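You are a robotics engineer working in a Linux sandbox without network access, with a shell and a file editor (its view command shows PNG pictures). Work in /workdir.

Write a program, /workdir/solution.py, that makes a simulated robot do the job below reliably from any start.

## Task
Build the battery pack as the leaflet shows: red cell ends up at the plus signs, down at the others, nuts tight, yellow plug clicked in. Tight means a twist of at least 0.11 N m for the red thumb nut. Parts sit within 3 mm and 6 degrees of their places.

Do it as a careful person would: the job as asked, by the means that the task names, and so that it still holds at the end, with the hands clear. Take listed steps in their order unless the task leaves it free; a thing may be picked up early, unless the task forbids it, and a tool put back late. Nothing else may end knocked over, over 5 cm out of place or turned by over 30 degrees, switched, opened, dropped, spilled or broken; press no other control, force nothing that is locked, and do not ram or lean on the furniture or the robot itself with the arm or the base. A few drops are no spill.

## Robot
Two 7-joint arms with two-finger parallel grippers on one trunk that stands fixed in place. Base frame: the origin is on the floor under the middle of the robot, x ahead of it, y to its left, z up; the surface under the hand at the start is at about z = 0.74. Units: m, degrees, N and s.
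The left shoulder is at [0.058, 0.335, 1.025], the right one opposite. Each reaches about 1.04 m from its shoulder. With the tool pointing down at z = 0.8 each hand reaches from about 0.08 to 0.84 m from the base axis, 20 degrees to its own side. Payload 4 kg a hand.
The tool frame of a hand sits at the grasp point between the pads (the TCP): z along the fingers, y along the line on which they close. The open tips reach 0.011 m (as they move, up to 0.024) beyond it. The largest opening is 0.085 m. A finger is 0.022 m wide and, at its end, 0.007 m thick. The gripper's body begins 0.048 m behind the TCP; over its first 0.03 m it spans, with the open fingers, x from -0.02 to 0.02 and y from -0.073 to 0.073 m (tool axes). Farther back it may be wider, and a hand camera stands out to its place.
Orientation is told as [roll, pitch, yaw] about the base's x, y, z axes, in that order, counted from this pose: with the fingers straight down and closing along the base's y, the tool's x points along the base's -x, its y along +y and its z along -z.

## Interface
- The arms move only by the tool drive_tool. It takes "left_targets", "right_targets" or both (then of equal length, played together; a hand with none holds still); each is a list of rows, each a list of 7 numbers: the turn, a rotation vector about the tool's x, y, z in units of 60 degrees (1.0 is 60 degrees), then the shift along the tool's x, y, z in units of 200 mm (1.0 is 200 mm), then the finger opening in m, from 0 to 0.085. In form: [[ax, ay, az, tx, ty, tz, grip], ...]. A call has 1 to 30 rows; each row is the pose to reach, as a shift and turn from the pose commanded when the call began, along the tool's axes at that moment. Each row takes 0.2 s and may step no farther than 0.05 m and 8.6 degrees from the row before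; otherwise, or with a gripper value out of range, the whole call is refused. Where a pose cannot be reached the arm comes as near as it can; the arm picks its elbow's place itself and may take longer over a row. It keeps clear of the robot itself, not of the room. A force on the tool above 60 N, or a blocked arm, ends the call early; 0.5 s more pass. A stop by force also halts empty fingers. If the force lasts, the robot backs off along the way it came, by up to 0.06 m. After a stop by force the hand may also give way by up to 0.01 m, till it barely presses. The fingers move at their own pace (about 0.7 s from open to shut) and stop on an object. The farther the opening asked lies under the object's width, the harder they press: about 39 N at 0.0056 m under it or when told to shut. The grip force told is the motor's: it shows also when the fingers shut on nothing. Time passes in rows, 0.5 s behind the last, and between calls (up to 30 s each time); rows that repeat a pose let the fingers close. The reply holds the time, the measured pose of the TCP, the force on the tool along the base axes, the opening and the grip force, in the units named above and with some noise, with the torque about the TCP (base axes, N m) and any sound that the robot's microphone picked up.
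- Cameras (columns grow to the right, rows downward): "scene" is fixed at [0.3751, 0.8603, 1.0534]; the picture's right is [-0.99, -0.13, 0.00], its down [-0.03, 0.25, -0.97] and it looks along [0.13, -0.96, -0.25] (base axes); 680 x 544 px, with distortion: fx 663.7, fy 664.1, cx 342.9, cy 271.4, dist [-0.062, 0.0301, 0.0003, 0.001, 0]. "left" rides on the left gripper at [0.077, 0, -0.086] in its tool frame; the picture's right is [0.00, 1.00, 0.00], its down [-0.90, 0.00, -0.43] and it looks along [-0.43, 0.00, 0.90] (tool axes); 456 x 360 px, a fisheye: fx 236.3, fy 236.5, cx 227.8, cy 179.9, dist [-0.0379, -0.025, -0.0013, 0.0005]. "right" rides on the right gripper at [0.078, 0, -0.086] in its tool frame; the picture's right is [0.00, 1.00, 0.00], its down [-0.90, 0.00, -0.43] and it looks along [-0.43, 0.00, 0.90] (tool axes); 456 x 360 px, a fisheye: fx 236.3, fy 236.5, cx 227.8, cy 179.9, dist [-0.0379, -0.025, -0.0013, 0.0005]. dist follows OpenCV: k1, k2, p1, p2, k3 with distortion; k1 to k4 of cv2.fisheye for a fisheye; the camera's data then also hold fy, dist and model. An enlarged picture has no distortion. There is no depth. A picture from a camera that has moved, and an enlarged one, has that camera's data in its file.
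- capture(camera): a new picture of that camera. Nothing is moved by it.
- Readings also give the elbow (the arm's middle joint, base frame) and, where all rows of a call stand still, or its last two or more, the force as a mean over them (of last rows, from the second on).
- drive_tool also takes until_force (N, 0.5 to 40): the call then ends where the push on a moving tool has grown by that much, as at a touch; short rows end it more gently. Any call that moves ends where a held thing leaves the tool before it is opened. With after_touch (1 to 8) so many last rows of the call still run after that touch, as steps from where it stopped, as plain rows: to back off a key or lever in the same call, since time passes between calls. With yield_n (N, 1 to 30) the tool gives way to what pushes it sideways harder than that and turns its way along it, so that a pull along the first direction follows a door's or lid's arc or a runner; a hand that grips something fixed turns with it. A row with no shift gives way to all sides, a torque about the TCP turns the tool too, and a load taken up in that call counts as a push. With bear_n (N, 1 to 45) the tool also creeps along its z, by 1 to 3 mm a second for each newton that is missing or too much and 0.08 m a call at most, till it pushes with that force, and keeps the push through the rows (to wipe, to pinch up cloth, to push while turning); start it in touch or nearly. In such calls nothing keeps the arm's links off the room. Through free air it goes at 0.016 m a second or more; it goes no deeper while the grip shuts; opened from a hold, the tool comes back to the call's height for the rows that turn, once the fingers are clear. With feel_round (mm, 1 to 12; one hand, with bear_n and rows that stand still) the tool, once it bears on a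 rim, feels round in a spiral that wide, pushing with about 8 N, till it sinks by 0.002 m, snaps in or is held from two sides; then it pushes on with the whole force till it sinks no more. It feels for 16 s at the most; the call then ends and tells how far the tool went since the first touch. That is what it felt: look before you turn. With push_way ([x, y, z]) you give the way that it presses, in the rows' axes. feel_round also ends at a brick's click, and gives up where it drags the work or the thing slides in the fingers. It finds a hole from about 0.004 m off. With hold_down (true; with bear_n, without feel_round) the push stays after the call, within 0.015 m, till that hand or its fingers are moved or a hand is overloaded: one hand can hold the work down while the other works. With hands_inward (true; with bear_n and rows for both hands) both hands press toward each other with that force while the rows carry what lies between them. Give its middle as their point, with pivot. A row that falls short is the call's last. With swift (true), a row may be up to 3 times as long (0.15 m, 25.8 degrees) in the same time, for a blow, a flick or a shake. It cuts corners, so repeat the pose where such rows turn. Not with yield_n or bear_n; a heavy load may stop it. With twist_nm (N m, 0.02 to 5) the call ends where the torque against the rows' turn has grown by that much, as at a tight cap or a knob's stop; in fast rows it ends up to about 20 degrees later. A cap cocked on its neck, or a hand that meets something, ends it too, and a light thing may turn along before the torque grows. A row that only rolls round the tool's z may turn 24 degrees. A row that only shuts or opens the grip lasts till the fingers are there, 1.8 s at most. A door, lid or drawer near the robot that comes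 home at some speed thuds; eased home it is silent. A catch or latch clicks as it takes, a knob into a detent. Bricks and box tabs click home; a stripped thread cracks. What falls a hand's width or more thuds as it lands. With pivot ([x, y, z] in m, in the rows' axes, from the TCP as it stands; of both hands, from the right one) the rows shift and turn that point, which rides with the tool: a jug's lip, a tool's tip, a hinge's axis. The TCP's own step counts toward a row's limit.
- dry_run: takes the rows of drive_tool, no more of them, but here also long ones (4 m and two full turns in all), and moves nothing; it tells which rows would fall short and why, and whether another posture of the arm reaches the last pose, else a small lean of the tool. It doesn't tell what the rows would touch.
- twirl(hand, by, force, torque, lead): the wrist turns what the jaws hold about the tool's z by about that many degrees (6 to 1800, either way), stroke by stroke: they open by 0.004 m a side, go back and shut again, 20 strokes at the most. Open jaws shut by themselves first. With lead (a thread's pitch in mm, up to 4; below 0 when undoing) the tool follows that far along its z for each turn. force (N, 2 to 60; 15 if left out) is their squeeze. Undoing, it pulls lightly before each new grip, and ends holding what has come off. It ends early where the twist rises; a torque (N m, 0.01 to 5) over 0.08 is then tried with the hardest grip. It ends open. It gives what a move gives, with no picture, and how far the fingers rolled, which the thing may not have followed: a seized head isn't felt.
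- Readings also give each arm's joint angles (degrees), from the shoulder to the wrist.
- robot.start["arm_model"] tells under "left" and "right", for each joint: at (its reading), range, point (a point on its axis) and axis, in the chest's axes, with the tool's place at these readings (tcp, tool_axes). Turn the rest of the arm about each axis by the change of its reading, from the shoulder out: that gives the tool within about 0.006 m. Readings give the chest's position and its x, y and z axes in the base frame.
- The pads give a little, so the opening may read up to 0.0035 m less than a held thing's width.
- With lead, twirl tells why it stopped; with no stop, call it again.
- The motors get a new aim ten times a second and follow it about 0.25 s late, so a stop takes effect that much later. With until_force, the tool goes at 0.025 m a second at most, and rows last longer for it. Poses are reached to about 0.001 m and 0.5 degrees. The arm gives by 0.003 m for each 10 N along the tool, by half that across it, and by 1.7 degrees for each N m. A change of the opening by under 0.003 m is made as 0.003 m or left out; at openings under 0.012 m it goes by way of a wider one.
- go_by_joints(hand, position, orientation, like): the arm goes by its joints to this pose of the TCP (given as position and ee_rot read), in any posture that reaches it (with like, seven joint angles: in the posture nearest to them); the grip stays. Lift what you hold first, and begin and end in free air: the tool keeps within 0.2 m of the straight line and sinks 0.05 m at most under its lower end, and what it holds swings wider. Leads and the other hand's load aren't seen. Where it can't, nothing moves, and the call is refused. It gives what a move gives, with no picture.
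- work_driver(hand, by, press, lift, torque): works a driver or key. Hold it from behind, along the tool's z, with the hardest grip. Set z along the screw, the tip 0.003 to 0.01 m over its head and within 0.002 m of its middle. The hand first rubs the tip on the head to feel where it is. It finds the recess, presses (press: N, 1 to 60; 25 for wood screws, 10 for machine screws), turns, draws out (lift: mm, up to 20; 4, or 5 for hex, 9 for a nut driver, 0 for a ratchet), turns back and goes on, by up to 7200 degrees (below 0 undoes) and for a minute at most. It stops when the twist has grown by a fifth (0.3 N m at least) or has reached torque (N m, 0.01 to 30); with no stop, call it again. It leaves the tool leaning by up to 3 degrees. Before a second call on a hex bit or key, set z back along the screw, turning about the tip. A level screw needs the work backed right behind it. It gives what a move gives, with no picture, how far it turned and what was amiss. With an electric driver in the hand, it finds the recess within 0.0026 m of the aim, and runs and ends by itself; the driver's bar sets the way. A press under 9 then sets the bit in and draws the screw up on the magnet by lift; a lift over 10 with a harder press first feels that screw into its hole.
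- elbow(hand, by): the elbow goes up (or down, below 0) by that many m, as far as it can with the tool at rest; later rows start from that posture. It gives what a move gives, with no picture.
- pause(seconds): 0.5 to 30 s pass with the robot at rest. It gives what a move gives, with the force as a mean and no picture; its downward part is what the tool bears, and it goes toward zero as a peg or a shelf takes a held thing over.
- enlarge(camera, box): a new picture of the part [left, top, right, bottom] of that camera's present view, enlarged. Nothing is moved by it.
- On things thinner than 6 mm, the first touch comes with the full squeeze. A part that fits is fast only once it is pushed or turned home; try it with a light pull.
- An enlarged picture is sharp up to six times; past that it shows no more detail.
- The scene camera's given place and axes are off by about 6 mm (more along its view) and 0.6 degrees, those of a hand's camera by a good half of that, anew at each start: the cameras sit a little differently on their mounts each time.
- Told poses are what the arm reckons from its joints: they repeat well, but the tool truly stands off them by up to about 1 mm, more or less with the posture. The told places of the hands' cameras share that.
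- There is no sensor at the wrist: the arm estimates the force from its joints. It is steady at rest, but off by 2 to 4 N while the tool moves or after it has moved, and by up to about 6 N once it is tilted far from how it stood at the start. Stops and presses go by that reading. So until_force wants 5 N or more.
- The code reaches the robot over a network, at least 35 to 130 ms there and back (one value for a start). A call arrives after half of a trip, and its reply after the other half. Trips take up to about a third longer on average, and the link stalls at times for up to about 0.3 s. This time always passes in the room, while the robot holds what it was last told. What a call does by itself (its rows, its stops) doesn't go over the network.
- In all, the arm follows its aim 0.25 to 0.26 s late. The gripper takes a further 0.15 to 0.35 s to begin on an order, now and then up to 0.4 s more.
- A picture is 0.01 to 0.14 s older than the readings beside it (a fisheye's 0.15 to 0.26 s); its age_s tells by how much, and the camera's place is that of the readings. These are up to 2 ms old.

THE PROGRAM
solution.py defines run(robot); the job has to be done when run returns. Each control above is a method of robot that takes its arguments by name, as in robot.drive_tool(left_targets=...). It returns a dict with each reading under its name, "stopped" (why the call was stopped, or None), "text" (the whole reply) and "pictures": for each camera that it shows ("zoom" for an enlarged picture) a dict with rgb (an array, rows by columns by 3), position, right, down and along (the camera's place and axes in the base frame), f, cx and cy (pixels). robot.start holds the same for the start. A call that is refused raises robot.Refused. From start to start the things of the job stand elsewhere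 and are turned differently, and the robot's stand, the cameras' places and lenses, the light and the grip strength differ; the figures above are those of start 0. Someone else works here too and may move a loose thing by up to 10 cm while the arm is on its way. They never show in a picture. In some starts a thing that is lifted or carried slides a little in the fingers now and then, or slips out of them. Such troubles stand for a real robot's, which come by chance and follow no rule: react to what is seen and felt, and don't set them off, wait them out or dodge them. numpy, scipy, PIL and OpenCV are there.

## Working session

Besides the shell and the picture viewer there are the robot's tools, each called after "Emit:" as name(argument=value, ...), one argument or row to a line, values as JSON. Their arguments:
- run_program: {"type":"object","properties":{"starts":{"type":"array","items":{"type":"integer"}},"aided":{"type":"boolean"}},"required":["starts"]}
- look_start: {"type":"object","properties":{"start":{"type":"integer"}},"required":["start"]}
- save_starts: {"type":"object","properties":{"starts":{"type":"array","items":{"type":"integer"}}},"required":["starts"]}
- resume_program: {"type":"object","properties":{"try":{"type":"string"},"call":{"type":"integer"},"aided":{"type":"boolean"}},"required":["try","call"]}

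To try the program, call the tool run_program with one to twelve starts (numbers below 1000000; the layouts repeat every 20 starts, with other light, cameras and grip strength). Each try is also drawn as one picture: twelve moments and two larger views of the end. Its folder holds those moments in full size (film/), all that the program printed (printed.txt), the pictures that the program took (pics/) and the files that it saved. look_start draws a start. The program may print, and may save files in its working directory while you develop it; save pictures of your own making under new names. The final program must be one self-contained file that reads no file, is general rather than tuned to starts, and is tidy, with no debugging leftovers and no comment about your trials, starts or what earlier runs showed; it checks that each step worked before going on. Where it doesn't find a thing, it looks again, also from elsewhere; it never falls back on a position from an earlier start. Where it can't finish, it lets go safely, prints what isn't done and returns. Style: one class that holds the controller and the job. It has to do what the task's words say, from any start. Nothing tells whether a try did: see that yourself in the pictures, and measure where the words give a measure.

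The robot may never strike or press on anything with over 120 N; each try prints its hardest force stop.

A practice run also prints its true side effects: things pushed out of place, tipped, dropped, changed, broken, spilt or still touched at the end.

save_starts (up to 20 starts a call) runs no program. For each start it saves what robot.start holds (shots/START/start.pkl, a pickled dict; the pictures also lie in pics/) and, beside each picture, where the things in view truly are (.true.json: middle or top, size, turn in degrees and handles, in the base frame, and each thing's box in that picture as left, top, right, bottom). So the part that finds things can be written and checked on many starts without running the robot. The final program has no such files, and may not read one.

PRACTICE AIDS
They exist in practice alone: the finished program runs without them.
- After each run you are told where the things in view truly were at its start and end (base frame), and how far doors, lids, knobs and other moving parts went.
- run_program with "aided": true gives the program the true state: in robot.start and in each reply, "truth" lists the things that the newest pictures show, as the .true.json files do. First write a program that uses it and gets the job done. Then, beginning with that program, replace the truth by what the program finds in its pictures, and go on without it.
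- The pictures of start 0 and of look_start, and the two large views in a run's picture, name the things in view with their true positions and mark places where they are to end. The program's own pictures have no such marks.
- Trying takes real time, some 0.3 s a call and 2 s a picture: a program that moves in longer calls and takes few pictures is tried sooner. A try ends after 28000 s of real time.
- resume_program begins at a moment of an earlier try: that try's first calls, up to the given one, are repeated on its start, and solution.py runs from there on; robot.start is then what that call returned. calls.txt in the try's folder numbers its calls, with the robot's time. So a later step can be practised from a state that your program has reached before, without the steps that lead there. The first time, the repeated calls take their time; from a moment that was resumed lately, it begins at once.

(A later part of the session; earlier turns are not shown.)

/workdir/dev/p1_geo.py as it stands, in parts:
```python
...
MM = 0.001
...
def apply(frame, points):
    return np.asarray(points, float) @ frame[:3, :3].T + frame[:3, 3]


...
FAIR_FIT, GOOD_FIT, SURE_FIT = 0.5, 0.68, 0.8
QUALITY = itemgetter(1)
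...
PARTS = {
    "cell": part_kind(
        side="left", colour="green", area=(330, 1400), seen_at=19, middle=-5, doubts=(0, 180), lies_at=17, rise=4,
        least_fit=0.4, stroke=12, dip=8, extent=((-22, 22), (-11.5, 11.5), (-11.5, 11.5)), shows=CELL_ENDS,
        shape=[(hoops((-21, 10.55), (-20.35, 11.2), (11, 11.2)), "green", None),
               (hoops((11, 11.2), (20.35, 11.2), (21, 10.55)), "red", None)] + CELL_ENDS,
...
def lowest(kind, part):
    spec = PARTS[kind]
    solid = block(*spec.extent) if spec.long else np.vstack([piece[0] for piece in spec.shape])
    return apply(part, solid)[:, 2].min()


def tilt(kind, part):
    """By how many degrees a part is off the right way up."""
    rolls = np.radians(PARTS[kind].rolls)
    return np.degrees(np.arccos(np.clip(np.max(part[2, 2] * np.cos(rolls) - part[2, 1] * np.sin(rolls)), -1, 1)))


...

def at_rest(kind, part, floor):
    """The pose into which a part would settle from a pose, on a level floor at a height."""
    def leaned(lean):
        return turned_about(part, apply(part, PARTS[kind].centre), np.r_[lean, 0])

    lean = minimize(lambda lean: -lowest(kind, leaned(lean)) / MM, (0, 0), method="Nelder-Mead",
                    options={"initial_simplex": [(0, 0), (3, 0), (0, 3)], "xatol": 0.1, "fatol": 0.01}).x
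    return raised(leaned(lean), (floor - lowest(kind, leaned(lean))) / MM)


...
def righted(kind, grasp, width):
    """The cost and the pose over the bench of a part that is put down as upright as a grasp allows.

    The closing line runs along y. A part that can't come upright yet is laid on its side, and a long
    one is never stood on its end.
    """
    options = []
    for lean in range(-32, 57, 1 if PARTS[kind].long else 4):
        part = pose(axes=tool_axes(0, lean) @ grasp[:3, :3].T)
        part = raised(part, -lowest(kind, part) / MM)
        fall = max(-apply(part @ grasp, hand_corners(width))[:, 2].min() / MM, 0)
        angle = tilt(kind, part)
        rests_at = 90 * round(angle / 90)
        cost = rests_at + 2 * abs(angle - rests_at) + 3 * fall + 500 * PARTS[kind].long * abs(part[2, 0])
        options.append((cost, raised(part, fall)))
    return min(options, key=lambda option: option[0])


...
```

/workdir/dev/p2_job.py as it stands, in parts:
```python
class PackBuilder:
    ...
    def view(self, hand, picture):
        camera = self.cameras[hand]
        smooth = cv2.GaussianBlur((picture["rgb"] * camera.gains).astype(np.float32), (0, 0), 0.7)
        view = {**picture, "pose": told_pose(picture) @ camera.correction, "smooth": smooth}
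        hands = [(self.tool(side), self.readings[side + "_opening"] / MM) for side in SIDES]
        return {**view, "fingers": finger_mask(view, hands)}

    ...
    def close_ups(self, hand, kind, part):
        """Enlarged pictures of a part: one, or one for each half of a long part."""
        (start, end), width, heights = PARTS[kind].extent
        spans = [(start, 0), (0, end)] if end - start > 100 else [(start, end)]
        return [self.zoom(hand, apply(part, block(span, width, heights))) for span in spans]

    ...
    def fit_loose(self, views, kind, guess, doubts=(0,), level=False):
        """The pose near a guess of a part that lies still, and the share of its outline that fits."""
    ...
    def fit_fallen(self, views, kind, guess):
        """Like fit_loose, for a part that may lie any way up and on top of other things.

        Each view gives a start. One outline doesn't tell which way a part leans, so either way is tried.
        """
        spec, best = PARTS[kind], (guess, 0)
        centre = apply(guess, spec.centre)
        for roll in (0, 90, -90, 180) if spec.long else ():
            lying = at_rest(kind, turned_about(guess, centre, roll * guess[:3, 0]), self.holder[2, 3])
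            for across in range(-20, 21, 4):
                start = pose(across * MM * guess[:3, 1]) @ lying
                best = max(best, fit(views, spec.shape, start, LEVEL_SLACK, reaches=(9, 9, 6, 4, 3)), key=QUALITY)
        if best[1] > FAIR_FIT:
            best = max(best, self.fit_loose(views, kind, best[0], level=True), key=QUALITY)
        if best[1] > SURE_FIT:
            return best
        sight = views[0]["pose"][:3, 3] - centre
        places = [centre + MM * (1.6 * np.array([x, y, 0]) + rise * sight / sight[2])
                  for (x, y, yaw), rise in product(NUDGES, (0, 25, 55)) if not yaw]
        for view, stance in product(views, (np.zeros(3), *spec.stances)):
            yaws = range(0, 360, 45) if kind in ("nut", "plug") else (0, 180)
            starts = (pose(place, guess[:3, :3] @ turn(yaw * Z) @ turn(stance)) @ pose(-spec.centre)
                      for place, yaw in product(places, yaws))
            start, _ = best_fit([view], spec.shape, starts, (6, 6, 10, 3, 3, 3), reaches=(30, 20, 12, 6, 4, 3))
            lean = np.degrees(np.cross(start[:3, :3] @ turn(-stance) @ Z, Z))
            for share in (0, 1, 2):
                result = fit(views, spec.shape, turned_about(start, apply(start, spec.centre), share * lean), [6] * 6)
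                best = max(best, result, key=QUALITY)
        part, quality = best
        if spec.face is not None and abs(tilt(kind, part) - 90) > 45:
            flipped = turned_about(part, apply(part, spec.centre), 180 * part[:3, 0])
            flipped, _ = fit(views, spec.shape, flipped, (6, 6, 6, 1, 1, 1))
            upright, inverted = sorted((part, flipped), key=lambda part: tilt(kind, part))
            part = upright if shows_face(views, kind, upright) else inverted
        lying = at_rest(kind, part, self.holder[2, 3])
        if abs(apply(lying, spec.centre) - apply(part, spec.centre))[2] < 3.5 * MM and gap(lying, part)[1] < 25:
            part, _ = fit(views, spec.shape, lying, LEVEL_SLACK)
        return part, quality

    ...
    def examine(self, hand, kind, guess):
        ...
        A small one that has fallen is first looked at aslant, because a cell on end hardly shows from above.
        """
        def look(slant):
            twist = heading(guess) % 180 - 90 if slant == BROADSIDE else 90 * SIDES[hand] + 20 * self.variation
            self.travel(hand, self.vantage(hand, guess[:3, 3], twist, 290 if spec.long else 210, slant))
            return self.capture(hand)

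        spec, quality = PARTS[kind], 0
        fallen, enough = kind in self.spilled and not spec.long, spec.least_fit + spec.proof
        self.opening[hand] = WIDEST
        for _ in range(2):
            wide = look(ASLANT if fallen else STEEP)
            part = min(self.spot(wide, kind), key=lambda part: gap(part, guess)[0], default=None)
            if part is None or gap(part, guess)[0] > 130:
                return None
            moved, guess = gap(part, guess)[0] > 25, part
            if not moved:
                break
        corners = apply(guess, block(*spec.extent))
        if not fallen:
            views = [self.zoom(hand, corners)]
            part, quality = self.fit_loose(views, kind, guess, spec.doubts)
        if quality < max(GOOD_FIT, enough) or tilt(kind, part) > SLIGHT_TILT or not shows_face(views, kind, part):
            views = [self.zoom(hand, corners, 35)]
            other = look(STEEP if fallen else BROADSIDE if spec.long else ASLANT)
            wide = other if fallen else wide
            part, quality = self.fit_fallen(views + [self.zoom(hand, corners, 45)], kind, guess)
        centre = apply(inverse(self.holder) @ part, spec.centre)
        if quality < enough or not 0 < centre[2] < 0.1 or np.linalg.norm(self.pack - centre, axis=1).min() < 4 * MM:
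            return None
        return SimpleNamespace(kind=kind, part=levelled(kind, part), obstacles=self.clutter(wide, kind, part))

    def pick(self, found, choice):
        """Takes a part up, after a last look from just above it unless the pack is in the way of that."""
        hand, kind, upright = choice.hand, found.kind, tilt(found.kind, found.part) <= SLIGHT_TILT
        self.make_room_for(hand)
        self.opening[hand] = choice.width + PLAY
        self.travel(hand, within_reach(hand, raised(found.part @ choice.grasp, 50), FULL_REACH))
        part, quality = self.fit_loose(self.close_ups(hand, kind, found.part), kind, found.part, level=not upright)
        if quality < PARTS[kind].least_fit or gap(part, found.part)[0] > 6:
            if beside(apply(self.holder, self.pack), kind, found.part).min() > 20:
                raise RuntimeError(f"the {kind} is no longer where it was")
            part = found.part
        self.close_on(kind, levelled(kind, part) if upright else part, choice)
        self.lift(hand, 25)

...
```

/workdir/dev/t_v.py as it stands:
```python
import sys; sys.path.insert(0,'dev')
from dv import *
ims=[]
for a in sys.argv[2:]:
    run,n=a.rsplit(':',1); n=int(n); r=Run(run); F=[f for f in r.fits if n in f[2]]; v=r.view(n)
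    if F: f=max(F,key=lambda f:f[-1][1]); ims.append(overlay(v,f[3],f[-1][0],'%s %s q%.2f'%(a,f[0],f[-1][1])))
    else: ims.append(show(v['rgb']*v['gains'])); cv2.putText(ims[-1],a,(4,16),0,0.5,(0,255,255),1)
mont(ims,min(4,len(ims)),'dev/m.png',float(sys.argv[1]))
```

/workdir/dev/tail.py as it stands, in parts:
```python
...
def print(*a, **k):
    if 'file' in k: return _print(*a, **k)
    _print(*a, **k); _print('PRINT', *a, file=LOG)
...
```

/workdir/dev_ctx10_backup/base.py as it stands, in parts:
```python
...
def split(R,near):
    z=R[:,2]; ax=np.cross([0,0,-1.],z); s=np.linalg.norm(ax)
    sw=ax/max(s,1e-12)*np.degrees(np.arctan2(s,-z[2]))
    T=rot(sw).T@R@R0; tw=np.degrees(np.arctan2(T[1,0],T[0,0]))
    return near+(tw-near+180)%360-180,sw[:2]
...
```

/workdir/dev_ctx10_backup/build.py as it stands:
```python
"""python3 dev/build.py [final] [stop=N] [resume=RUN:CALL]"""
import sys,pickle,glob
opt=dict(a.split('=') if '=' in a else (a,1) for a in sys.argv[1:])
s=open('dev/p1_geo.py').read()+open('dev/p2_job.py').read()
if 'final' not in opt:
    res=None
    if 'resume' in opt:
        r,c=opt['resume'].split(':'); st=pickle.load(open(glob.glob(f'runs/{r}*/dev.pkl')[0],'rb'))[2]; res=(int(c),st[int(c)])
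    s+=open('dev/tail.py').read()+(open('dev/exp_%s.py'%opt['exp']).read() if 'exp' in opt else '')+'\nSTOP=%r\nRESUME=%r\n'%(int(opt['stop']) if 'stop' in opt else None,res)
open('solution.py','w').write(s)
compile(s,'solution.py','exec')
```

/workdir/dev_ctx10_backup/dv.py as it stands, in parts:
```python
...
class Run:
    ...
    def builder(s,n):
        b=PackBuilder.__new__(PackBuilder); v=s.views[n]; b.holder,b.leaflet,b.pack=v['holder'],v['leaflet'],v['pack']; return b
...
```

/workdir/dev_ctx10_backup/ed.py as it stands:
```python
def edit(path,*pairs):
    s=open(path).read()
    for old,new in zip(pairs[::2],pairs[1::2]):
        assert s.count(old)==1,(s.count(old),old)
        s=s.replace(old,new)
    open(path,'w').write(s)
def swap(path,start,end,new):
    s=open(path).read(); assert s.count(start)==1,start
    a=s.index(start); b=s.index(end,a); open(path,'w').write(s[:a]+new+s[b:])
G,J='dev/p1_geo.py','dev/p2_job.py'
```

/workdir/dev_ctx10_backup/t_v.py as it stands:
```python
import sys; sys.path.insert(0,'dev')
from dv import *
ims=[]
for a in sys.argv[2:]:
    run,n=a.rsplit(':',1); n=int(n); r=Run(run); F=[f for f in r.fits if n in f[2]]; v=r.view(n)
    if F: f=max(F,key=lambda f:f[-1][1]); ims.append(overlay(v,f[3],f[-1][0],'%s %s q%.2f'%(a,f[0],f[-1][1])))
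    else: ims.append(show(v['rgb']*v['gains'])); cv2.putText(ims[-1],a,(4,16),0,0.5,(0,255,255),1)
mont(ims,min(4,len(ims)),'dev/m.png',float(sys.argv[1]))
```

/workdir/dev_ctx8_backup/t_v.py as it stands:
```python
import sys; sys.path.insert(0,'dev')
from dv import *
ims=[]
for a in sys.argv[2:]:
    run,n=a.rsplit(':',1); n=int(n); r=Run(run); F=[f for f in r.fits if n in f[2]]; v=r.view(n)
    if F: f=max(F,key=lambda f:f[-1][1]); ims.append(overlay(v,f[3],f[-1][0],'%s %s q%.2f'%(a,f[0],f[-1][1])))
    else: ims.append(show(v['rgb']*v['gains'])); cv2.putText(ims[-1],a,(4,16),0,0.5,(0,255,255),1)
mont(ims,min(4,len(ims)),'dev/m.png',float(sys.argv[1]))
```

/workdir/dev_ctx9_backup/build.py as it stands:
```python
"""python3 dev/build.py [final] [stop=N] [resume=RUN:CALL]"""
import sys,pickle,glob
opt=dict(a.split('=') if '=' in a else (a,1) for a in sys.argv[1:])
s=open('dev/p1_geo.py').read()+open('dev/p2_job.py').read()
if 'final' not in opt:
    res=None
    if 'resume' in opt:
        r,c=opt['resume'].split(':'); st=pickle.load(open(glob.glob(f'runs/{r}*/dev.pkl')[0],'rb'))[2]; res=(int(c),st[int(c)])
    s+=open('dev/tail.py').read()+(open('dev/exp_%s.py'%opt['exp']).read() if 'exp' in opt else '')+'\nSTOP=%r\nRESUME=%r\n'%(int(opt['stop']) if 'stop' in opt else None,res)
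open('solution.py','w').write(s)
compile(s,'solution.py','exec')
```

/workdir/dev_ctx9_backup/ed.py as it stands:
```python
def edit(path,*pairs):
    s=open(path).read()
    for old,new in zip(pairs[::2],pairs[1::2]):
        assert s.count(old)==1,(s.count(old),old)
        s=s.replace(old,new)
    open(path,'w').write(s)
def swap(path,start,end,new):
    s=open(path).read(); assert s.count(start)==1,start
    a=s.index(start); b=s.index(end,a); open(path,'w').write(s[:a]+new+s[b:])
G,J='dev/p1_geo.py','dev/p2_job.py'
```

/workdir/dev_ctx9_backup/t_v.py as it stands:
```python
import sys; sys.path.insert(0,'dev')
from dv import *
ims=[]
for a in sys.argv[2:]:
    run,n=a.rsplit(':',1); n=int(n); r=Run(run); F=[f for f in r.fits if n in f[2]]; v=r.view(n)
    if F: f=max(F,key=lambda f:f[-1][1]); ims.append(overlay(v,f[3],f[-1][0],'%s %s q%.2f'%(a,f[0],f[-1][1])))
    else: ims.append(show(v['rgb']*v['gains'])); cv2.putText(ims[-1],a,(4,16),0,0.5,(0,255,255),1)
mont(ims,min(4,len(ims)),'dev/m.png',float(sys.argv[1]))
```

```bash
cd /workdir && export OMP_NUM_THREADS=1 && for s in 027_start1205 027_start1217; do awk '/=== STEP plug/{f=1} f' runs/$s/log.txt | grep "examine\|PICK\|PRINT\|spot\|fit pick" | grep -v travel | cut -c1-150 | head -14; echo; done; awk '/=== STEP plug/{f=1} f' runs/029_start1301/log.txt | grep "PICK\|PRINT\|TRUE" | cut -c1-130 | head; python3 dev/t_v.py 0.7 027:1205:651 027:1217:581 029:1301:781 029:1312:622
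```

```text
   spot plug 620 ['[739.68 191.09 745.97 | -0.0 0.0 -33.5]']
   spot plug 622 ['[738.49 191.65 745.97 | -0.0 0.0 -37.2]']
   fit examine plug [623] x5 q 0.93 [745.54 186.52 745.26 | 0.1 -1.0 142.1] d [8.72 0.17 -0.71 | 0.5 -1.1 179.3]
PICK plug [745.54 186.52 745.26 | 0.0 0.0 142.1] left cost 19.6 [19.95 -0.00 22.35 | 37.4 -0.0 176.1]
   fit pick plug [628] x1 q 0.95 [745.94 186.05 746.04 | 0.7 -0.1 142.2] d [-0.60 0.12 0.78 | 0.1 -0.6 0.0]
   spot plug 641 ['[495.48 9.07 746.09 | -0.0 0.0 0.1]']
   spot plug 643 ['[495.34 9.57 746.09 | -0.0 0.0 1.9]']
PICK plug [503.98 10.35 745.17 | -2.7 84.0 -156.8] left cost 153.4 [12.28 -19.96 7.28 | -30.1 93.1 -133.1]
   fit pick plug [651] x7 q 0.23 [504.21 10.17 745.17 | -2.2 84.4 -157.4] d [-0.22 0.10 0.16 | -0.0 0.7 -0.5]
PRINT Trouble: the plug is no longer where it was.
   spot plug 653 ['[495.25 9.15 746.09 | -0.0 0.0 1.2]']
   spot plug 655 ['[495.23 10.00 746.09 | -0.0 0.0 0.5]']
PICK plug [504.00 9.97 746.06 | -0.0 -0.0 -177.8] left cost 1.5 [-14.50 0.00 20.00 | 0.0 0.0 0.0]
   fit pick plug [661] x1 q 0.89 [504.01 10.03 745.45 | -1.0 0.5 -177.8] d [-0.01 -0.07 -0.60 | -0.3 -0.6 0.0]

   spot plug 553 ['[592.92 85.60 746.69 | 0.0 0.0 88.1]']
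   spot plug 555 ['[593.57 85.74 746.69 | 0.0 0.0 88.3]']
   fit examine plug [556] x5 q 0.91 [593.02 95.41 745.08 | -1.6 0.5 -90.4] d [9.65 0.84 -1.61 | -1.1 2.0 -178.7]
PICK plug [593.02 95.41 745.08 | -0.0 -0.0 -90.4] left cost 1.0 [10.00 0.00 24.45 | 0.0 0.0 180.0]
   fit pick plug [560] x1 q 0.92 [592.81 94.94 745.72 | -2.0 0.4 -90.4] d [0.48 -0.21 0.64 | -1.5 -1.0 0.0]
   spot plug 571 ['[500.56 -81.84 746.76 | -0.0 0.0 -2.6]']
   spot plug 573 ['[500.83 -81.08 746.76 | -0.0 0.0 -5.5]']
PICK plug [509.81 -81.10 744.82 | 0.5 -83.0 157.3] left cost 155.6 [12.52 -20.09 7.33 | -30.7 92.6 -132.5]
   fit pick plug [581] x7 q 0.26 [509.96 -80.89 744.82 | 0.3 -82.8 157.1] d [-0.14 -0.12 -0.17 | -0.0 0.3 -0.2]
PRINT Trouble: the plug is no longer where it was.
   spot plug 583 ['[500.81 -81.74 746.76 | -0.0 0.0 -4.9]']
   spot plug 585 ['[501.11 -80.79 746.76 | -0.0 0.0 -8.1]']
PICK plug [510.05 -81.94 746.73 | 0.0 0.0 177.7] left cost 1.5 [-14.50 0.00 20.00 | 0.0 0.0 0.0]
   fit pick plug [591] x1 q 0.91 [509.83 -81.17 744.84 | 0.9 0.2 177.8] d [0.25 -0.76 -1.89 | 0.1 -0.6 0.0]

PICK plug [471.82 165.20 746.85 | 0.0 0.0 172.1] left cost 19.2 [10.00 0.00 24.45 | 0.0 0.0 0.0]
PICK plug [397.89 37.58 746.95 | 0.4 -84.7 153.7] left cost 71.4 [7.32 -16.43 10.40 | 43.1 46.5 -80.4]
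   TRUE yellow arming plug [204. -83.  10.] yaw 180 tilt 90 [0.74, 0.76]
PICK plug [378.16 -194.70 750.35 | 5.7 124.6 124.6] left cost 47.3 [6.50 13.67 16.63 | -27.4 -27.4 -86.9]
   TRUE yellow arming plug [208. -85.  11.] yaw 191 tilt 93 [0.74, 0.761]
   TRUE yellow arming plug [  59. -105.    6.] yaw 86 tilt 90 [0.74, 0.752]
PICK plug [369.17 -50.40 746.35 | 0.0 0.0 171.5] left cost 1.5 [-14.50 0.00 20.00 | 0.0 0.0 0.0]
   TRUE yellow arming plug [  55. -105.   10.] yaw 72 tilt 90 [0.74, 0.76]
PRINT Trouble: the plug slipped out of the right hand.
PICK plug [358.13 -52.12 750.35 | 78.7 51.9 52.1] left cost 85.4 [6.53 16.95 -2.82 | -87.3 -87.2 -55.7]
```

View /workdir/dev/m.png

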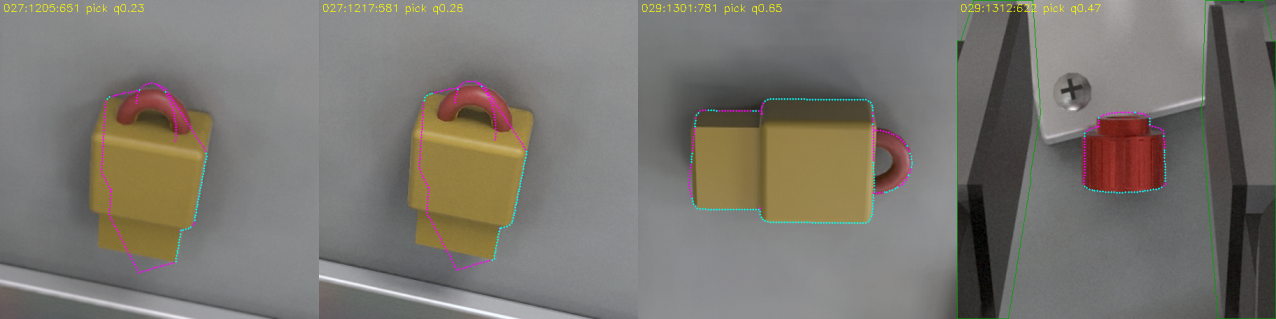

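```bash
cd /workdir && export OMP_NUM_THREADS=1 && grep "fit fit_fallen plug" runs/027_start1205/log.txt | head -24 | cut -c19-110; grep "fit fit_fallen plug" runs/029_start1301/log.txt | head -24 | cut -c19-110 | grep -v ","; python3 dev/t_v.py 0.7 027:1205:644 027:1205:647 029:1301:774 029:1301:777 
```

```text
plug [644] x5 q 0.83 [504.19 10.19 745.51 | 1.1 0.2 -178.1] d [8.87 0.33 -0.58 | -1.2 -0.2 1
plug [644, 647] x1 q 0.72 [504.09 10.24 745.43 | 0.8 1.3 -177.9] d [0.10 -0.05 -0.08 | -0.7 
plug [644, 647] x1 q 0.72 [504.09 10.24 745.43 | 0.8 1.3 -177.9] d [0.10 -0.05 0.01 | -0.8 0
plug [644, 647] x1 q 0.72 [504.09 10.23 745.43 | 0.8 1.2 -177.9] d [0.10 -0.05 0.10 | -0.9 1
plug [644] x120 q 0.78 [504.14 9.80 746.25 | 2.5 -147.5 -88.1] d [8.81 0.17 0.06 | -7.8 -169
plug [644, 647] x1 q 0.74 [503.99 10.34 745.18 | 3.3 -157.5 -83.5] d [-0.02 -0.69 0.99 | 5.9
plug [644, 647] x1 q 0.75 [503.98 10.35 745.17 | 3.3 -157.1 -84.2] d [0.13 -1.85 0.40 | 32.4
plug [644, 647] x1 q 0.59 [504.16 9.68 752.25 | -0.4 -66.5 -163.6] d [-0.44 4.05 1.78 | -19.
plug [644] x120 q 0.55 [492.99 13.79 730.09 | 72.9 -61.4 70.9] d [-8.50 4.30 9.70 | 93.0 5.8
plug [644, 647] x1 q 0.44 [492.89 13.06 731.64 | 72.5 -62.3 70.2] d [1.49 0.28 0.79 | -0.9 -
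plug [644, 647] x1 q 0.44 [492.89 13.05 731.65 | 72.5 -62.4 70.2] d [1.58 0.76 1.07 | -0.9 2
plug [644, 647] x1 q 0.44 [492.90 13.05 731.65 | 72.5 -62.4 70.2] d [1.72 1.23 1.34 | -0.9 4
plug [647] x5 q 0.85 [503.67 10.54 743.67 | -0.6 -1.3 -177.5] d [8.37 0.69 -2.42 | -0.6 -1.3
plug [644, 647] x1 q 0.73 [504.09 10.23 745.43 | 0.7 1.2 -177.9] d [-0.39 0.35 1.76 | -1.6 0
plug [644, 647] x1 q 0.72 [504.09 10.24 745.43 | 0.7 1.3 -177.9] d [-0.40 0.32 1.71 | -0.8 0
plug [644, 647] x1 q 0.72 [504.09 10.24 745.42 | 0.8 1.3 -177.9] d [-0.41 0.30 1.65 | 0.0 0.
plug [647] x120 q 0.75 [504.10 9.57 753.18 | -0.7 -69.0 -162.1] d [8.76 7.09 0.29 | -3.6 -16
plug [644, 647] x1 q 0.73 [504.09 10.24 745.43 | 0.8 -0.3 -178.0] d [-0.29 -6.04 -4.90 | -45
plug [644, 647] x1 q 0.74 [503.98 10.35 745.18 | 3.3 -157.0 -84.3] d [0.06 -8.27 0.27 | 37.7
plug [644, 647] x1 q 0.73 [503.98 10.34 745.18 | 3.3 -157.6 -83.3] d [0.32 -6.41 5.57 | -1.3
plug [647] x120 q 0.56 [496.26 0.20 792.15 | 72.9 -59.0 60.6] d [53.56 -9.39 6.92 | 87.2 11.
plug [644, 647] x1 q 0.28 [496.24 0.17 792.37 | 73.5 -58.5 61.2] d [0.21 0.06 0.04 | 0.8 0.1
plug [644, 647] x1 q 0.28 [496.24 0.21 792.19 | 73.3 -58.6 61.0] d [0.21 1.61 0.25 | 0.5 2.0
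plug [644, 647] x1 q 0.18 [501.85 1.41 792.90 | 66.4 -76.9 85.3] d [0.20 -2.50 -0.76 | 7.3 1
plug [774] x62 q 0.81 [398.29 38.32 745.51 | 10.0 -0.3 178.3] d [9.06 0.35 -0.84 | -9.8 -0.3
plug [774] x5 q 0.80 [397.98 37.40 747.35 | -6.9 -152.8 -93.1] d [8.87 1.00 0.60 | -3.0 -170
plug [774] x120 q 0.55 [392.74 35.43 753.96 | 12.1 -112.8 -31.7] d [15.11 -3.24 3.57 | -4.4 
plug [777] x5 q 0.92 [397.64 38.18 743.73 | 1.9 -5.8 175.3] d [8.44 0.13 -2.62 | -2.3 5.7 -1
plug [777] x120 q 0.75 [397.72 37.72 746.92 | -8.6 -154.5 -91.4] d [8.58 0.57 0.31 | -3.4 -1
plug [777] x120 q 0.57 [391.03 28.82 807.82 | 70.0 -70.9 61.0] d [68.97 -10.02 4.39 | 92.6 1
```

```bash
cd /workdir && export OMP_NUM_THREADS=1 && cp dev/p2_job.py /tmp/p2_old.py && python3 - <<'E'
import sys; sys.path.insert(0,'dev')
from ed import *
edit(J,
'''so either way is tried.
        """
        spec, best = PARTS[kind], (guess, 0)
''','''so either way is tried.
        A pose counts for less the deeper it would reach into the bench.
        """
        def credit(result):
            return result[1] - 0.03 * max((floor - lowest(kind, result[0])) / MM - 2, 0)

        spec, best, floor = PARTS[kind], (guess, 0), self.holder[2, 3]
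''',
'''roll * guess[:3, 0]), self.holder[2, 3])''','''roll * guess[:3, 0]), floor)''',
'''                best = max(best, result, key=QUALITY)
''','''                best = max(best, result, key=credit)
''',
'''at_rest(kind, part, self.holder[2, 3])''','''at_rest(kind, part, floor)''',
'''        part, quality = self.fit_loose(self.close_ups(hand, kind, found.part), kind, found.part, level=not upright)
''','''        views = self.close_ups(hand, kind, found.part)
        part, quality = self.fit_loose(views, kind, found.part)
        if not upright:
            part, _ = self.fit_loose(views, kind, found.part, level=True)
''')
edit(G,'''cost = rests_at + 2 * abs(angle - rests_at) + 3 * fall''','''cost = 2 * rests_at + 2 * abs(angle - rests_at) + 3 * fall''')
E
cat > dev/t_ff.py <<'E'
import sys,glob; sys.path.insert(0,'dev')
from dv import *
from multiprocessing import Pool
OLD={}; exec(open('dev/p1_geo.py').read()+open('/tmp/p2_old.py').read(),OLD)
def one(d):
    cv2.setNumThreads(1)
    r=Run(d[5:8]+':'+d.split('start')[1]); out=[]; done=set()
    for i,(who,name,ns,shape,start,slack,axes,reaches,res) in enumerate(r.fits):
        if who=='fit_fallen' and name in PARTS and not PARTS[name].long and len(ns)==1 and ns[0] not in done:
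            both=r.fits[i+1][2]; done|=set(both); views=[r.view(n) for n in both]; b=r.builder(both[0])
            p,q=b.fit_fallen(views,name,start); p0,q0=OLD['PackBuilder'].fit_fallen(b,views,name,start); c=PARTS[name].centre
            diff=abs(tilt(name,p)-tilt(name,p0))>4 or np.linalg.norm(apply(p,c)-apply(p0,c))>0.001
            out.append((diff,name,d[5:],both,'old tilt %.0f q %.2f z %.0f -> tilt %.0f q %.2f z %.0f'%(tilt(name,p0),q0,apply(p0,c)[2]/MM,tilt(name,p),q,apply(p,c)[2]/MM)))
    return out
if __name__=='__main__':
    with Pool(2) as p: A=sum(p.map(one,sorted(glob.glob('runs/02[679]_*')),1),[])
    print(len(A))
    for a in A:
        if a[0]: print(*a[1:])
E
time python3 dev/t_ff.py
```

```text
Still running in the background as job /tmp/bash_jobs.1000/44dab31484cd (pid 11625).
```

```bash
cat /tmp/bash_jobs.1000/44dab31484cd/stdout /tmp/bash_jobs.1000/44dab31484cd/stderr; cd /workdir; export OMP_NUM_THREADS=1; grep -n -B4 "cover can't" runs/029_*/log.txt | grep -v travel | cut -c1-190
```

```text
201
plug 027_start1205 [644, 647] old tilt 56 q 0.75 z 745 -> tilt 0 q 0.73 z 746
plug 027_start1217 [574, 577] old tilt 56 q 0.74 z 745 -> tilt 0 q 0.71 z 747
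plug 029_start1301 [774, 777] old tilt 58 q 0.76 z 747 -> tilt 0 q 0.69 z 746

real	11m59.871s
user	21m23.934s
sys	0m0.807s
runs/029_start1304/log.txt-1190-646 t1114 lift<pick<fetch r 4 [ 427.8 -310.1  791. ] [0.0, -0.1, -87.3] F [-0.3, 0.3, -1.0] T [-0.16, -0.16, 0.0] o36.0 J(-17 36 -28 120 32 32 58) 
runs/029_start1304/log.txt-1193-   fit measure_held cover [649, 650] x25 q 0.37 [349.27 -11.12 838.46 | 0.1 -0.5 84.1] d [-0.49 -0.33 0.02 | -0.2 -0.4 0.3]
runs/029_start1304/log.txt:1194:PRINT Trouble: the cover can't be made out in the right hand.
runs/029_start1304/log.txt-1197-   fit measure_held cover [653, 654] x25 q 0.37 [348.67 -10.98 837.44 | 0.1 -0.4 84.0] d [-0.45 -0.32 -0.30 | -0.2 -0.3 0.2]
runs/029_start1304/log.txt:1198:PRINT Trouble: the cover can't be made out in the right hand.
```

```bash
cd /workdir; export OMP_NUM_THREADS=1; awk '/=== STEP cover/{f=1} /=== STEP nut/{f=0} f' runs/029_start1304/log.txt | grep "fit examine\|PICK\|PRINT\|TRUE\|DROP\|fit pick\|along\|measure_held\|put_down<" | grep -v "travel\|set_f\|lift" | cut -c1-140; awk '/=== STEP cover/{f=1} /=== STEP nut/{f=0} f' runs/029_start1304/log.txt | grep "fit fit_fallen" | awk '{k=$4$5; if($8>m[k]){m[k]=$8;l[k]=$0}} END{for(k in l)print l[k]}' | cut -c1-120;  python3 dev/t_v.py 0.7 029:1304:649 029:1304:650 029:1304:674 029:1304:675
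```

```text
   fit examine cover [620] x1 q 1.00 [395.79 -312.55 740.81 | 0.3 -0.0 93.8] d [0.03 -0.12 -0.02 | 0.1 -0.2 0.1]
PICK cover [395.79 -312.55 740.81 | 0.0 0.0 93.8] right cost 0.0 [0.00 0.00 26.96 | 0.0 0.0 180.0]
   fit pick cover [622, 623] x1 q 1.00 [395.40 -312.43 740.86 | -0.2 -0.1 93.8] d [0.15 0.38 0.04 | -0.2 0.1 -0.0]
DROP cover right [295.81 -65.81 38.00 | 0.0 0.0 -170.1]
   TRUE blue pack cover [289.   5.   6.] yaw 9 tilt 180 [0.74, 0.754]
PRINT Trouble: the cover slipped out of the right hand.
   fit examine cover [638] x7 q 0.70 [429.46 -310.36 737.23 | -1.4 -2.7 93.0] d [-2.46 -1.43 -3.61 | -2.6 -0.8 0.1]
PICK cover [429.46 -310.36 737.23 | 0.0 0.0 93.0] right cost 0.0 [0.00 0.00 26.96 | 0.0 0.0 180.0]
   fit pick cover [640, 641] x7 q 0.54 [427.71 -310.65 739.08 | 3.7 3.3 92.9] d [-0.20 1.77 1.85 | 4.4 -0.4 -0.1]
   fit measure_held cover [649, 650] x25 q 0.37 [349.27 -11.12 838.46 | 0.1 -0.5 84.1] d [-0.49 -0.33 0.02 | -0.2 -0.4 0.3]
PRINT Trouble: the cover can't be made out in the right hand.
   fit measure_held cover [653, 654] x25 q 0.37 [348.67 -10.98 837.44 | 0.1 -0.4 84.0] d [-0.45 -0.32 -0.30 | -0.2 -0.3 0.2]
PRINT Trouble: the cover can't be made out in the right hand.
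658 t1144 put_down<set_aside<recover r 10 [ 360.4 -192.5  767.6] [-0.1, 0.0, -95.8] F [-0.1, -0.1, -1.9] T [0.0, 0.0, 0.15] o36.0 J(11 35 -1
   fit examine cover [665] x7 q 0.62 [360.72 -192.05 740.91 | 0.5 -4.0 84.5] d [-1.66 -1.04 0.07 | -2.1 -3.0 0.4]
   fit along cover [665] x26 q 0.65 [360.78 -191.03 741.72 | -0.3 -3.6 84.5] d [1.06 -0.00 0.76 | -0.3 0.8 -0.0]
PICK cover [360.58 -191.03 754.84 | -133.4 -120.8 -0.0] left cost 81.6 [6.82 -0.00 -12.16 | 169.1 0.0 61.6]
   fit pick cover [674, 675] x7 q 0.69 [360.87 -190.55 754.84 | -133.5 -120.8 -0.0] d [0.51 0.24 0.00 | -0.0 0.0 0.0]
   TRUE blue pack cover [178. -74.   6.] yaw 1 tilt 180 [0.74, 0.754]
   fit measure_held cover [684, 685] x25 q 0.79 [349.04 -6.51 874.94 | 65.2 -72.4 64.4] d [-0.77 0.11 3.04 | -0.0 -0.6 0.0]
699 t1232 put_down<relay<fetch r 10 [ 422.5 -361.7  769.7] [-0.1, 39.8, -96.1] F [0.9, -0.5, -2.5] T [0.25, 0.12, 0.26] o36.0 J(-52 52 -26 1
   TRUE blue pack cover [301.   5.   6.] yaw 180 tilt 0 [0.74, 0.754]
   fit examine cover [708] x1 q 0.89 [427.87 -320.69 740.78 | -2.5 -2.5 84.1] d [0.69 -2.23 -0.06 | -3.2 -0.1 0.3]
   fit along cover [708] x26 q 0.95 [428.27 -320.70 740.67 | -3.8 -3.4 84.0] d [0.03 -0.39 -0.13 | -1.5 0.2 -0.1]
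PICK cover [428.27 -320.70 740.67 | 0.0 0.0 84.0] right cost 0.0 [0.00 0.00 26.96 | 0.0 0.0 180.0]
   fit pick cover [710, 711] x1 q 1.00 [426.98 -320.48 740.71 | -0.2 -0.1 84.0] d [0.08 1.30 0.04 | -0.2 0.0 -0.0]
   fit measure_held cover [719, 720] x1 q 1.00 [348.60 -10.29 837.16 | -0.1 0.0 84.1] d [0.12 -0.14 -0.17 | -0.1 0.1 -0.0]
   fit measure_held cover [725, 726] x1 q 0.98 [453.20 -21.00 807.13 | -0.1 0.0 84.1] d [0.01 -0.19 0.06 | -0.0 0.0 -0.0]
   fit fit_fallen cover [666, 669] x1 q 0.95 [360.58 -191.03 754.84 | -133.4 -120.8 -0.0] d [-0.66 -11.20 0.00 | -0.0 0.
```

View /workdir/dev/m.png

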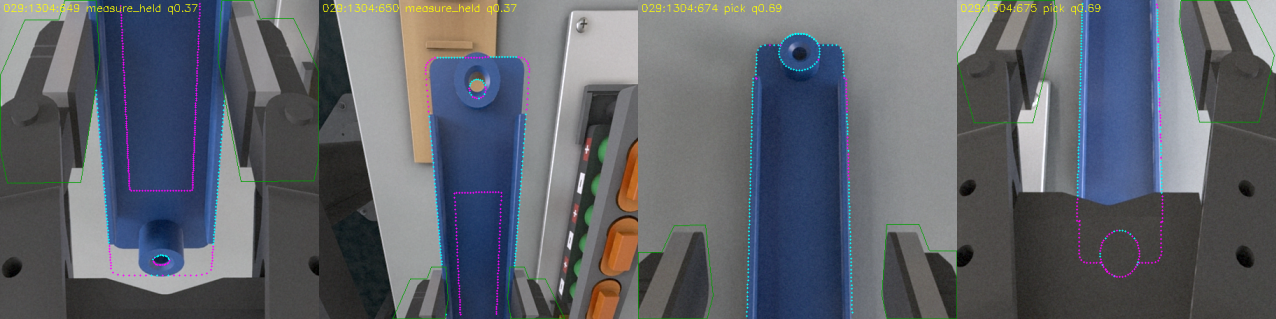

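```bash
cd /workdir; export OMP_NUM_THREADS=1; cat runs/02[6789]_*/log.txt | grep "fit examine \(cover\|frame\)" | awk '$7<0.86{print $3,$7}' | sort | tr '\n' ';'; python3 - <<'E'
import sys; sys.path.insert(0,'dev')
from ed import *
edit(J,
'''        fallen, enough = kind in self.spilled and not spec.long, spec.least_fit + spec.proof
''','''        fallen, convincing = kind in self.spilled and not spec.long, SURE_FIT if spec.long else GOOD_FIT
''',
'''if quality < max(GOOD_FIT, enough) or''','''if quality < convincing or''',
'''        if quality < enough or not 0 < centre[2] < 0.1 or np.linalg.norm(self.pack - centre, axis=1).min() < 4 * MM:
''','''        loose = 0 < centre[2] < 0.1 and np.linalg.norm(self.pack - centre, axis=1).min() >= 4 * MM
        if not loose or quality < spec.least_fit + spec.proof:
''')
E
python3 dev/build.py && timeout 500 python3 dev/fake.py 2 0.03 | tail -2; python3 dev/build.py exp=turn
```

```text
cover 0.62;cover 0.70;frame 0.34;frame 0.37;frame 0.80;frame 0.82;frame 0.83;frame 0.84;frame 0.84;frame 0.84;frame 0.85;frame 0.85;frame 0.85;   put cell l w 22.8 tilt 0 gap 0.0 [ 60. -75.];Trouble: the right hand met something on its way to the link.
LIMIT right 0.734 42 90 2.2 ['attempt', 'install', 'push_home', 'move']<string>:462: RuntimeWarning: invalid value encountered in arccos
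Traceback (most recent call last):
  File "/workdir/dev/fake.py", line 83, in <module>
    random.seed(seed); r=Fake(); r.b=B(r); r.b.build(); print('seed',seed,'calls',r.n,'rows',r.rows,'x',r.b.holder[0,3].round(3),'cpu %.0f'%time.process_time())
                                           ~~~~~~~~~^^
  File "<string>", line 1694, in build
  File "<string>", line 1660, in complete
  File "<string>", line 1650, in attempt
  File "<string>", line 1626, in install
  File "<string>", line 906, in let_go
  File "<string>", line 885, in set_fingers
  File "<string>", line 772, in drive
  File "<string>", line 748, in call
  File "/workdir/dev/fake.py", line 25, in drive_tool
    print('LIMIT',h,round(stretch(h,U),3),round(j7),round(wrist_angles(h,U)[0]),round(c,1),[f.name for f in traceback.extract_stack()][-7:-3]); break
                                                    ~~~~~^^^^^^^^^^^^^^^^^^^^^^
ValueError: cannot convert float NaN to integer
```

Emit:
run_program(
  starts=[1400,1403,1409,1415],
  aided=true,
)

```text
start 1400: the program ran to its end; ended at 513 s after 270 calls; force stops 0; side effects: none; picture: runs/030_start1400/film.png
truly, at the start (base frame, m): green cell middle [0.493, 0.286, 0.759], turned -98.0 degrees; green cell middle [0.487, 0.245, 0.759], turned -98.0 degrees; green cell middle [0.482, 0.203, 0.759], turned -98.0 degrees; green cell middle [0.476, 0.162, 0.759], turned -98.0 degrees; green cell middle [0.47, 0.12, 0.759], turned -98.0 degrees; green cell middle [0.464, 0.078, 0.759], turned -98.0 degrees; grey cell frame middle [0.446, -0.28, 0.747], turned -78.0 degrees; copper link middle [0.687, 0.019, 0.748], turned 4.0 degrees; copper link middle [0.73, -0.351, 0.748], turned 39.0 degrees; copper link middle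 [0.48, 0.009, 0.748], turned 22.0 degrees; blue pack cover middle [0.576, -0.319, 0.747], turned -99.0 degrees; red thumb nut middle [0.599, 0.343, 0.746], turned 83.0 degrees; red thumb nut middle [0.709, 0.273, 0.746], turned 20.0 degrees; yellow arming plug middle [0.564, 0.188, 0.746], turned -127.0 degrees; cell holder middle [0.602, -0.034, 0.784], turned -95.0 degrees; cell board middle [0.479, 0.182, 0.745], turned -98.0 degrees
truly, at the end (base frame, m): green cell middle [0.493, 0.286, 0.759], turned -98.0 degrees; green cell middle [0.487, 0.245, 0.759], turned -98.0 degrees; green cell middle [0.482, 0.203, 0.759], turned -98.0 degrees; green cell middle [0.476, 0.162, 0.759], turned -98.0 degrees; green cell middle [0.47, 0.12, 0.759], turned -98.0 degrees; green cell middle [0.464, 0.078, 0.759], turned -98.0 degrees; grey cell frame middle [0.604, -0.022, 0.791], turned 85.0 degrees; copper link middle [0.687, 0.019, 0.748], turned 4.0 degrees; copper link middle [0.73, -0.351, 0.748], turned 39.0 degrees; copper link middle [0.48, 0.009, 0.748], turned 22.0 degrees; blue pack cover middle [0.604, -0.022, 0.805], turned -95.0 degrees; red thumb nut middle [0.599, 0.343, 0.746], turned 83.0 degrees; red thumb nut middle [0.709, 0.273, 0.746], turned 20.0 degrees; yellow arming plug middle [0.564, 0.188, 0.746], turned -127.0 degrees; folded yellow club t-shirt middle [0.524, 0.653, 0.771], turned -94.0 degrees; folded yellow club t-shirt middle [0.528, 0.657, 0.75], turned -96.0 degrees
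The pack is built.

start 1403: the program ran to its end; ended at 567 s after 303 calls; force stops 0; side effects: none; picture: runs/030_start1403/film.png
truly, at the start (base frame, m): green cell middle [0.414, 0.267, 0.759], turned -88.0 degrees; green cell middle [0.415, 0.225, 0.759], turned -88.0 degrees; green cell middle [0.416, 0.183, 0.759], turned -88.0 degrees; green cell middle [0.417, 0.141, 0.759], turned -88.0 degrees; green cell middle [0.419, 0.099, 0.759], turned -88.0 degrees; green cell middle [0.42, 0.057, 0.759], turned -88.0 degrees; grey cell frame middle [0.314, -0.425, 0.747], turned -94.0 degrees; copper link middle [0.479, -0.299, 0.748], turned 16.0 degrees; copper link middle [0.392, -0.23, 0.748], turned -27.0 degrees; copper link middle [0.522, -0.419, 0.748], turned -140.0 degrees; blue pack cover middle [0.42, -0.475, 0.747], turned 98.0 degrees; red thumb nut middle [0.586, 0.236, 0.746], turned -117.0 degrees; red thumb nut middle [0.497, 0.2, 0.746], turned 170.0 degrees; yellow arming plug middle [0.62, 0.18, 0.746], turned 163.0 degrees; cell board middle [0.417, 0.162, 0.745], turned -88.0 degrees; plug rest middle [0.528, 0.115, 0.746], turned -94.0 degrees
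truly, at the end (base frame, m): green cell middle [0.414, 0.267, 0.759], turned -88.0 degrees; green cell middle [0.415, 0.225, 0.759], turned -88.0 degrees; green cell middle [0.416, 0.183, 0.759], turned -88.0 degrees; green cell middle [0.417, 0.141, 0.759], turned -88.0 degrees; green cell middle [0.419, 0.099, 0.759], turned -88.0 degrees; green cell middle [0.42, 0.057, 0.759], turned -88.0 degrees; grey cell frame middle [0.504, -0.093, 0.791], turned 86.0 degrees; copper link middle [0.479, -0.299, 0.748], turned 16.0 degrees; copper link middle [0.392, -0.23, 0.748], turned -27.0 degrees; copper link middle [0.522, -0.419, 0.748], turned -140.0 degrees; blue pack cover middle [0.505, -0.093, 0.805], turned 86.0 degrees; red thumb nut middle [0.586, 0.236, 0.746], turned -117.0 degrees; red thumb nut middle [0.497, 0.2, 0.746], turned 170.0 degrees; yellow arming plug middle [0.62, 0.18, 0.746], turned 163.0 degrees; folded yellow club t-shirt middle [0.412, 0.58, 0.771], turned -93.0 degrees; folded yellow club t-shirt middle [0.415, 0.584, 0.75], turned -95.0 degrees
Trouble: the frame slipped out of the right hand.
Trouble: the cover is no longer where it was.
The pack is built.

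start 1409: the program ran to its end; ended at 452 s after 221 calls; force stops 0; side effects: none; picture: runs/030_start1409/film.png
truly, at the start (base frame, m): green cell middle [0.616, 0.32, 0.759], turned -94.0 degrees; green cell middle [0.614, 0.278, 0.759], turned -94.0 degrees; green cell middle [0.611, 0.236, 0.759], turned -94.0 degrees; green cell middle [0.608, 0.195, 0.759], turned -94.0 degrees; green cell middle [0.606, 0.153, 0.759], turned -94.0 degrees; green cell middle [0.603, 0.111, 0.759], turned -94.0 degrees; grey cell frame middle [0.529, -0.32, 0.747], turned -97.0 degrees; copper link middle [0.754, -0.235, 0.748], turned -133.0 degrees; copper link middle [0.548, -0.179, 0.748], turned 67.0 degrees; copper link middle [0.739, -0.324, 0.748], turned -139.0 degrees; blue pack cover middle [0.662, -0.302, 0.747], turned -102.0 degrees; red thumb nut middle [0.824, 0.341, 0.746], turned 122.0 degrees; red thumb nut middle [0.71, 0.244, 0.746], turned 119.0 degrees; yellow arming plug middle [0.803, 0.136, 0.746], turned -37.0 degrees; cell board middle [0.61, 0.216, 0.745], turned -94.0 degrees; plug rest middle [0.749, 0.174, 0.746], turned -97.0 degrees
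truly, at the end (base frame, m): green cell middle [0.616, 0.32, 0.759], turned -94.0 degrees; green cell middle [0.614, 0.278, 0.759], turned -94.0 degrees; green cell middle [0.611, 0.236, 0.759], turned -94.0 degrees; green cell middle [0.608, 0.195, 0.759], turned -94.0 degrees; green cell middle [0.606, 0.153, 0.759], turned -94.0 degrees; green cell middle [0.603, 0.111, 0.759], turned -94.0 degrees; grey cell frame middle [0.715, -0.033, 0.791], turned -97.0 degrees; copper link middle [0.754, -0.235, 0.748], turned -133.0 degrees; copper link middle [0.548, -0.179, 0.748], turned 67.0 degrees; copper link middle [0.739, -0.324, 0.748], turned -139.0 degrees; blue pack cover middle [0.715, -0.033, 0.805], turned 83.0 degrees; red thumb nut middle [0.824, 0.341, 0.746], turned 122.0 degrees; red thumb nut middle [0.71, 0.244, 0.746], turned 119.0 degrees; yellow arming plug middle [0.803, 0.136, 0.746], turned -37.0 degrees; damper middle [0.416, -0.766, 0.8], turned -97.0 degrees; cell board middle [0.61, 0.216, 0.745], turned -94.0 degrees
upset failed RuntimeError("the left hand doesn't see the offered cover")
The pack is built.

start 1415: the program ran to its end; ended at 499 s after 269 calls; force stops 0; side effects: none; picture: runs/030_start1415/film.png
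truly, at the start (base frame, m): green cell middle [0.402, 0.263, 0.759], turned -100.0 degrees; green cell middle [0.395, 0.222, 0.759], turned -100.0 degrees; green cell middle [0.388, 0.18, 0.759], turned -100.0 degrees; green cell middle [0.381, 0.139, 0.759], turned -100.0 degrees; green cell middle [0.374, 0.098, 0.759], turned -100.0 degrees; green cell middle [0.367, 0.056, 0.759], turned -100.0 degrees; grey cell frame middle [0.365, -0.091, 0.747], turned -67.0 degrees; copper link middle [0.568, -0.133, 0.748], turned -111.0 degrees; copper link middle [0.618, -0.408, 0.748], turned 6.0 degrees; copper link middle [0.404, -0.232, 0.748], turned -38.0 degrees; blue pack cover middle [0.459, -0.392, 0.747], turned -99.0 degrees; red thumb nut middle [0.535, 0.282, 0.746], turned 171.0 degrees; red thumb nut middle [0.57, 0.22, 0.746], turned -120.0 degrees; yellow arming plug middle [0.583, 0.12, 0.746], turned 95.0 degrees; cell holder middle [0.497, -0.055, 0.784], turned -93.0 degrees; plug rest middle [0.518, 0.166, 0.746], turned -93.0 degrees
truly, at the end (base frame, m): green cell middle [0.402, 0.263, 0.759], turned -100.0 degrees; green cell middle [0.395, 0.222, 0.759], turned -100.0 degrees; green cell middle [0.388, 0.18, 0.759], turned -100.0 degrees; green cell middle [0.381, 0.139, 0.759], turned -100.0 degrees; green cell middle [0.374, 0.098, 0.759], turned -100.0 degrees; green cell middle [0.367, 0.056, 0.759], turned -100.0 degrees; grey cell frame middle [0.498, -0.043, 0.791], turned -93.0 degrees; copper link middle [0.568, -0.133, 0.748], turned -111.0 degrees; copper link middle [0.618, -0.408, 0.748], turned 6.0 degrees; copper link middle [0.404, -0.231, 0.748], turned -37.0 degrees; blue pack cover middle [0.497, -0.043, 0.805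], turned -93.0 degrees; red thumb nut middle [0.535, 0.282, 0.746], turned 171.0 degrees; red thumb nut middle [0.57, 0.22, 0.746], turned -120.0 degrees; yellow arming plug middle [0.583, 0.12, 0.746], turned 95.0 degrees; cell board middle [0.385, 0.16, 0.745], turned -100.0 degrees; plug rest middle [0.518, 0.166, 0.746], turned -93.0 degrees
The pack is built.
```

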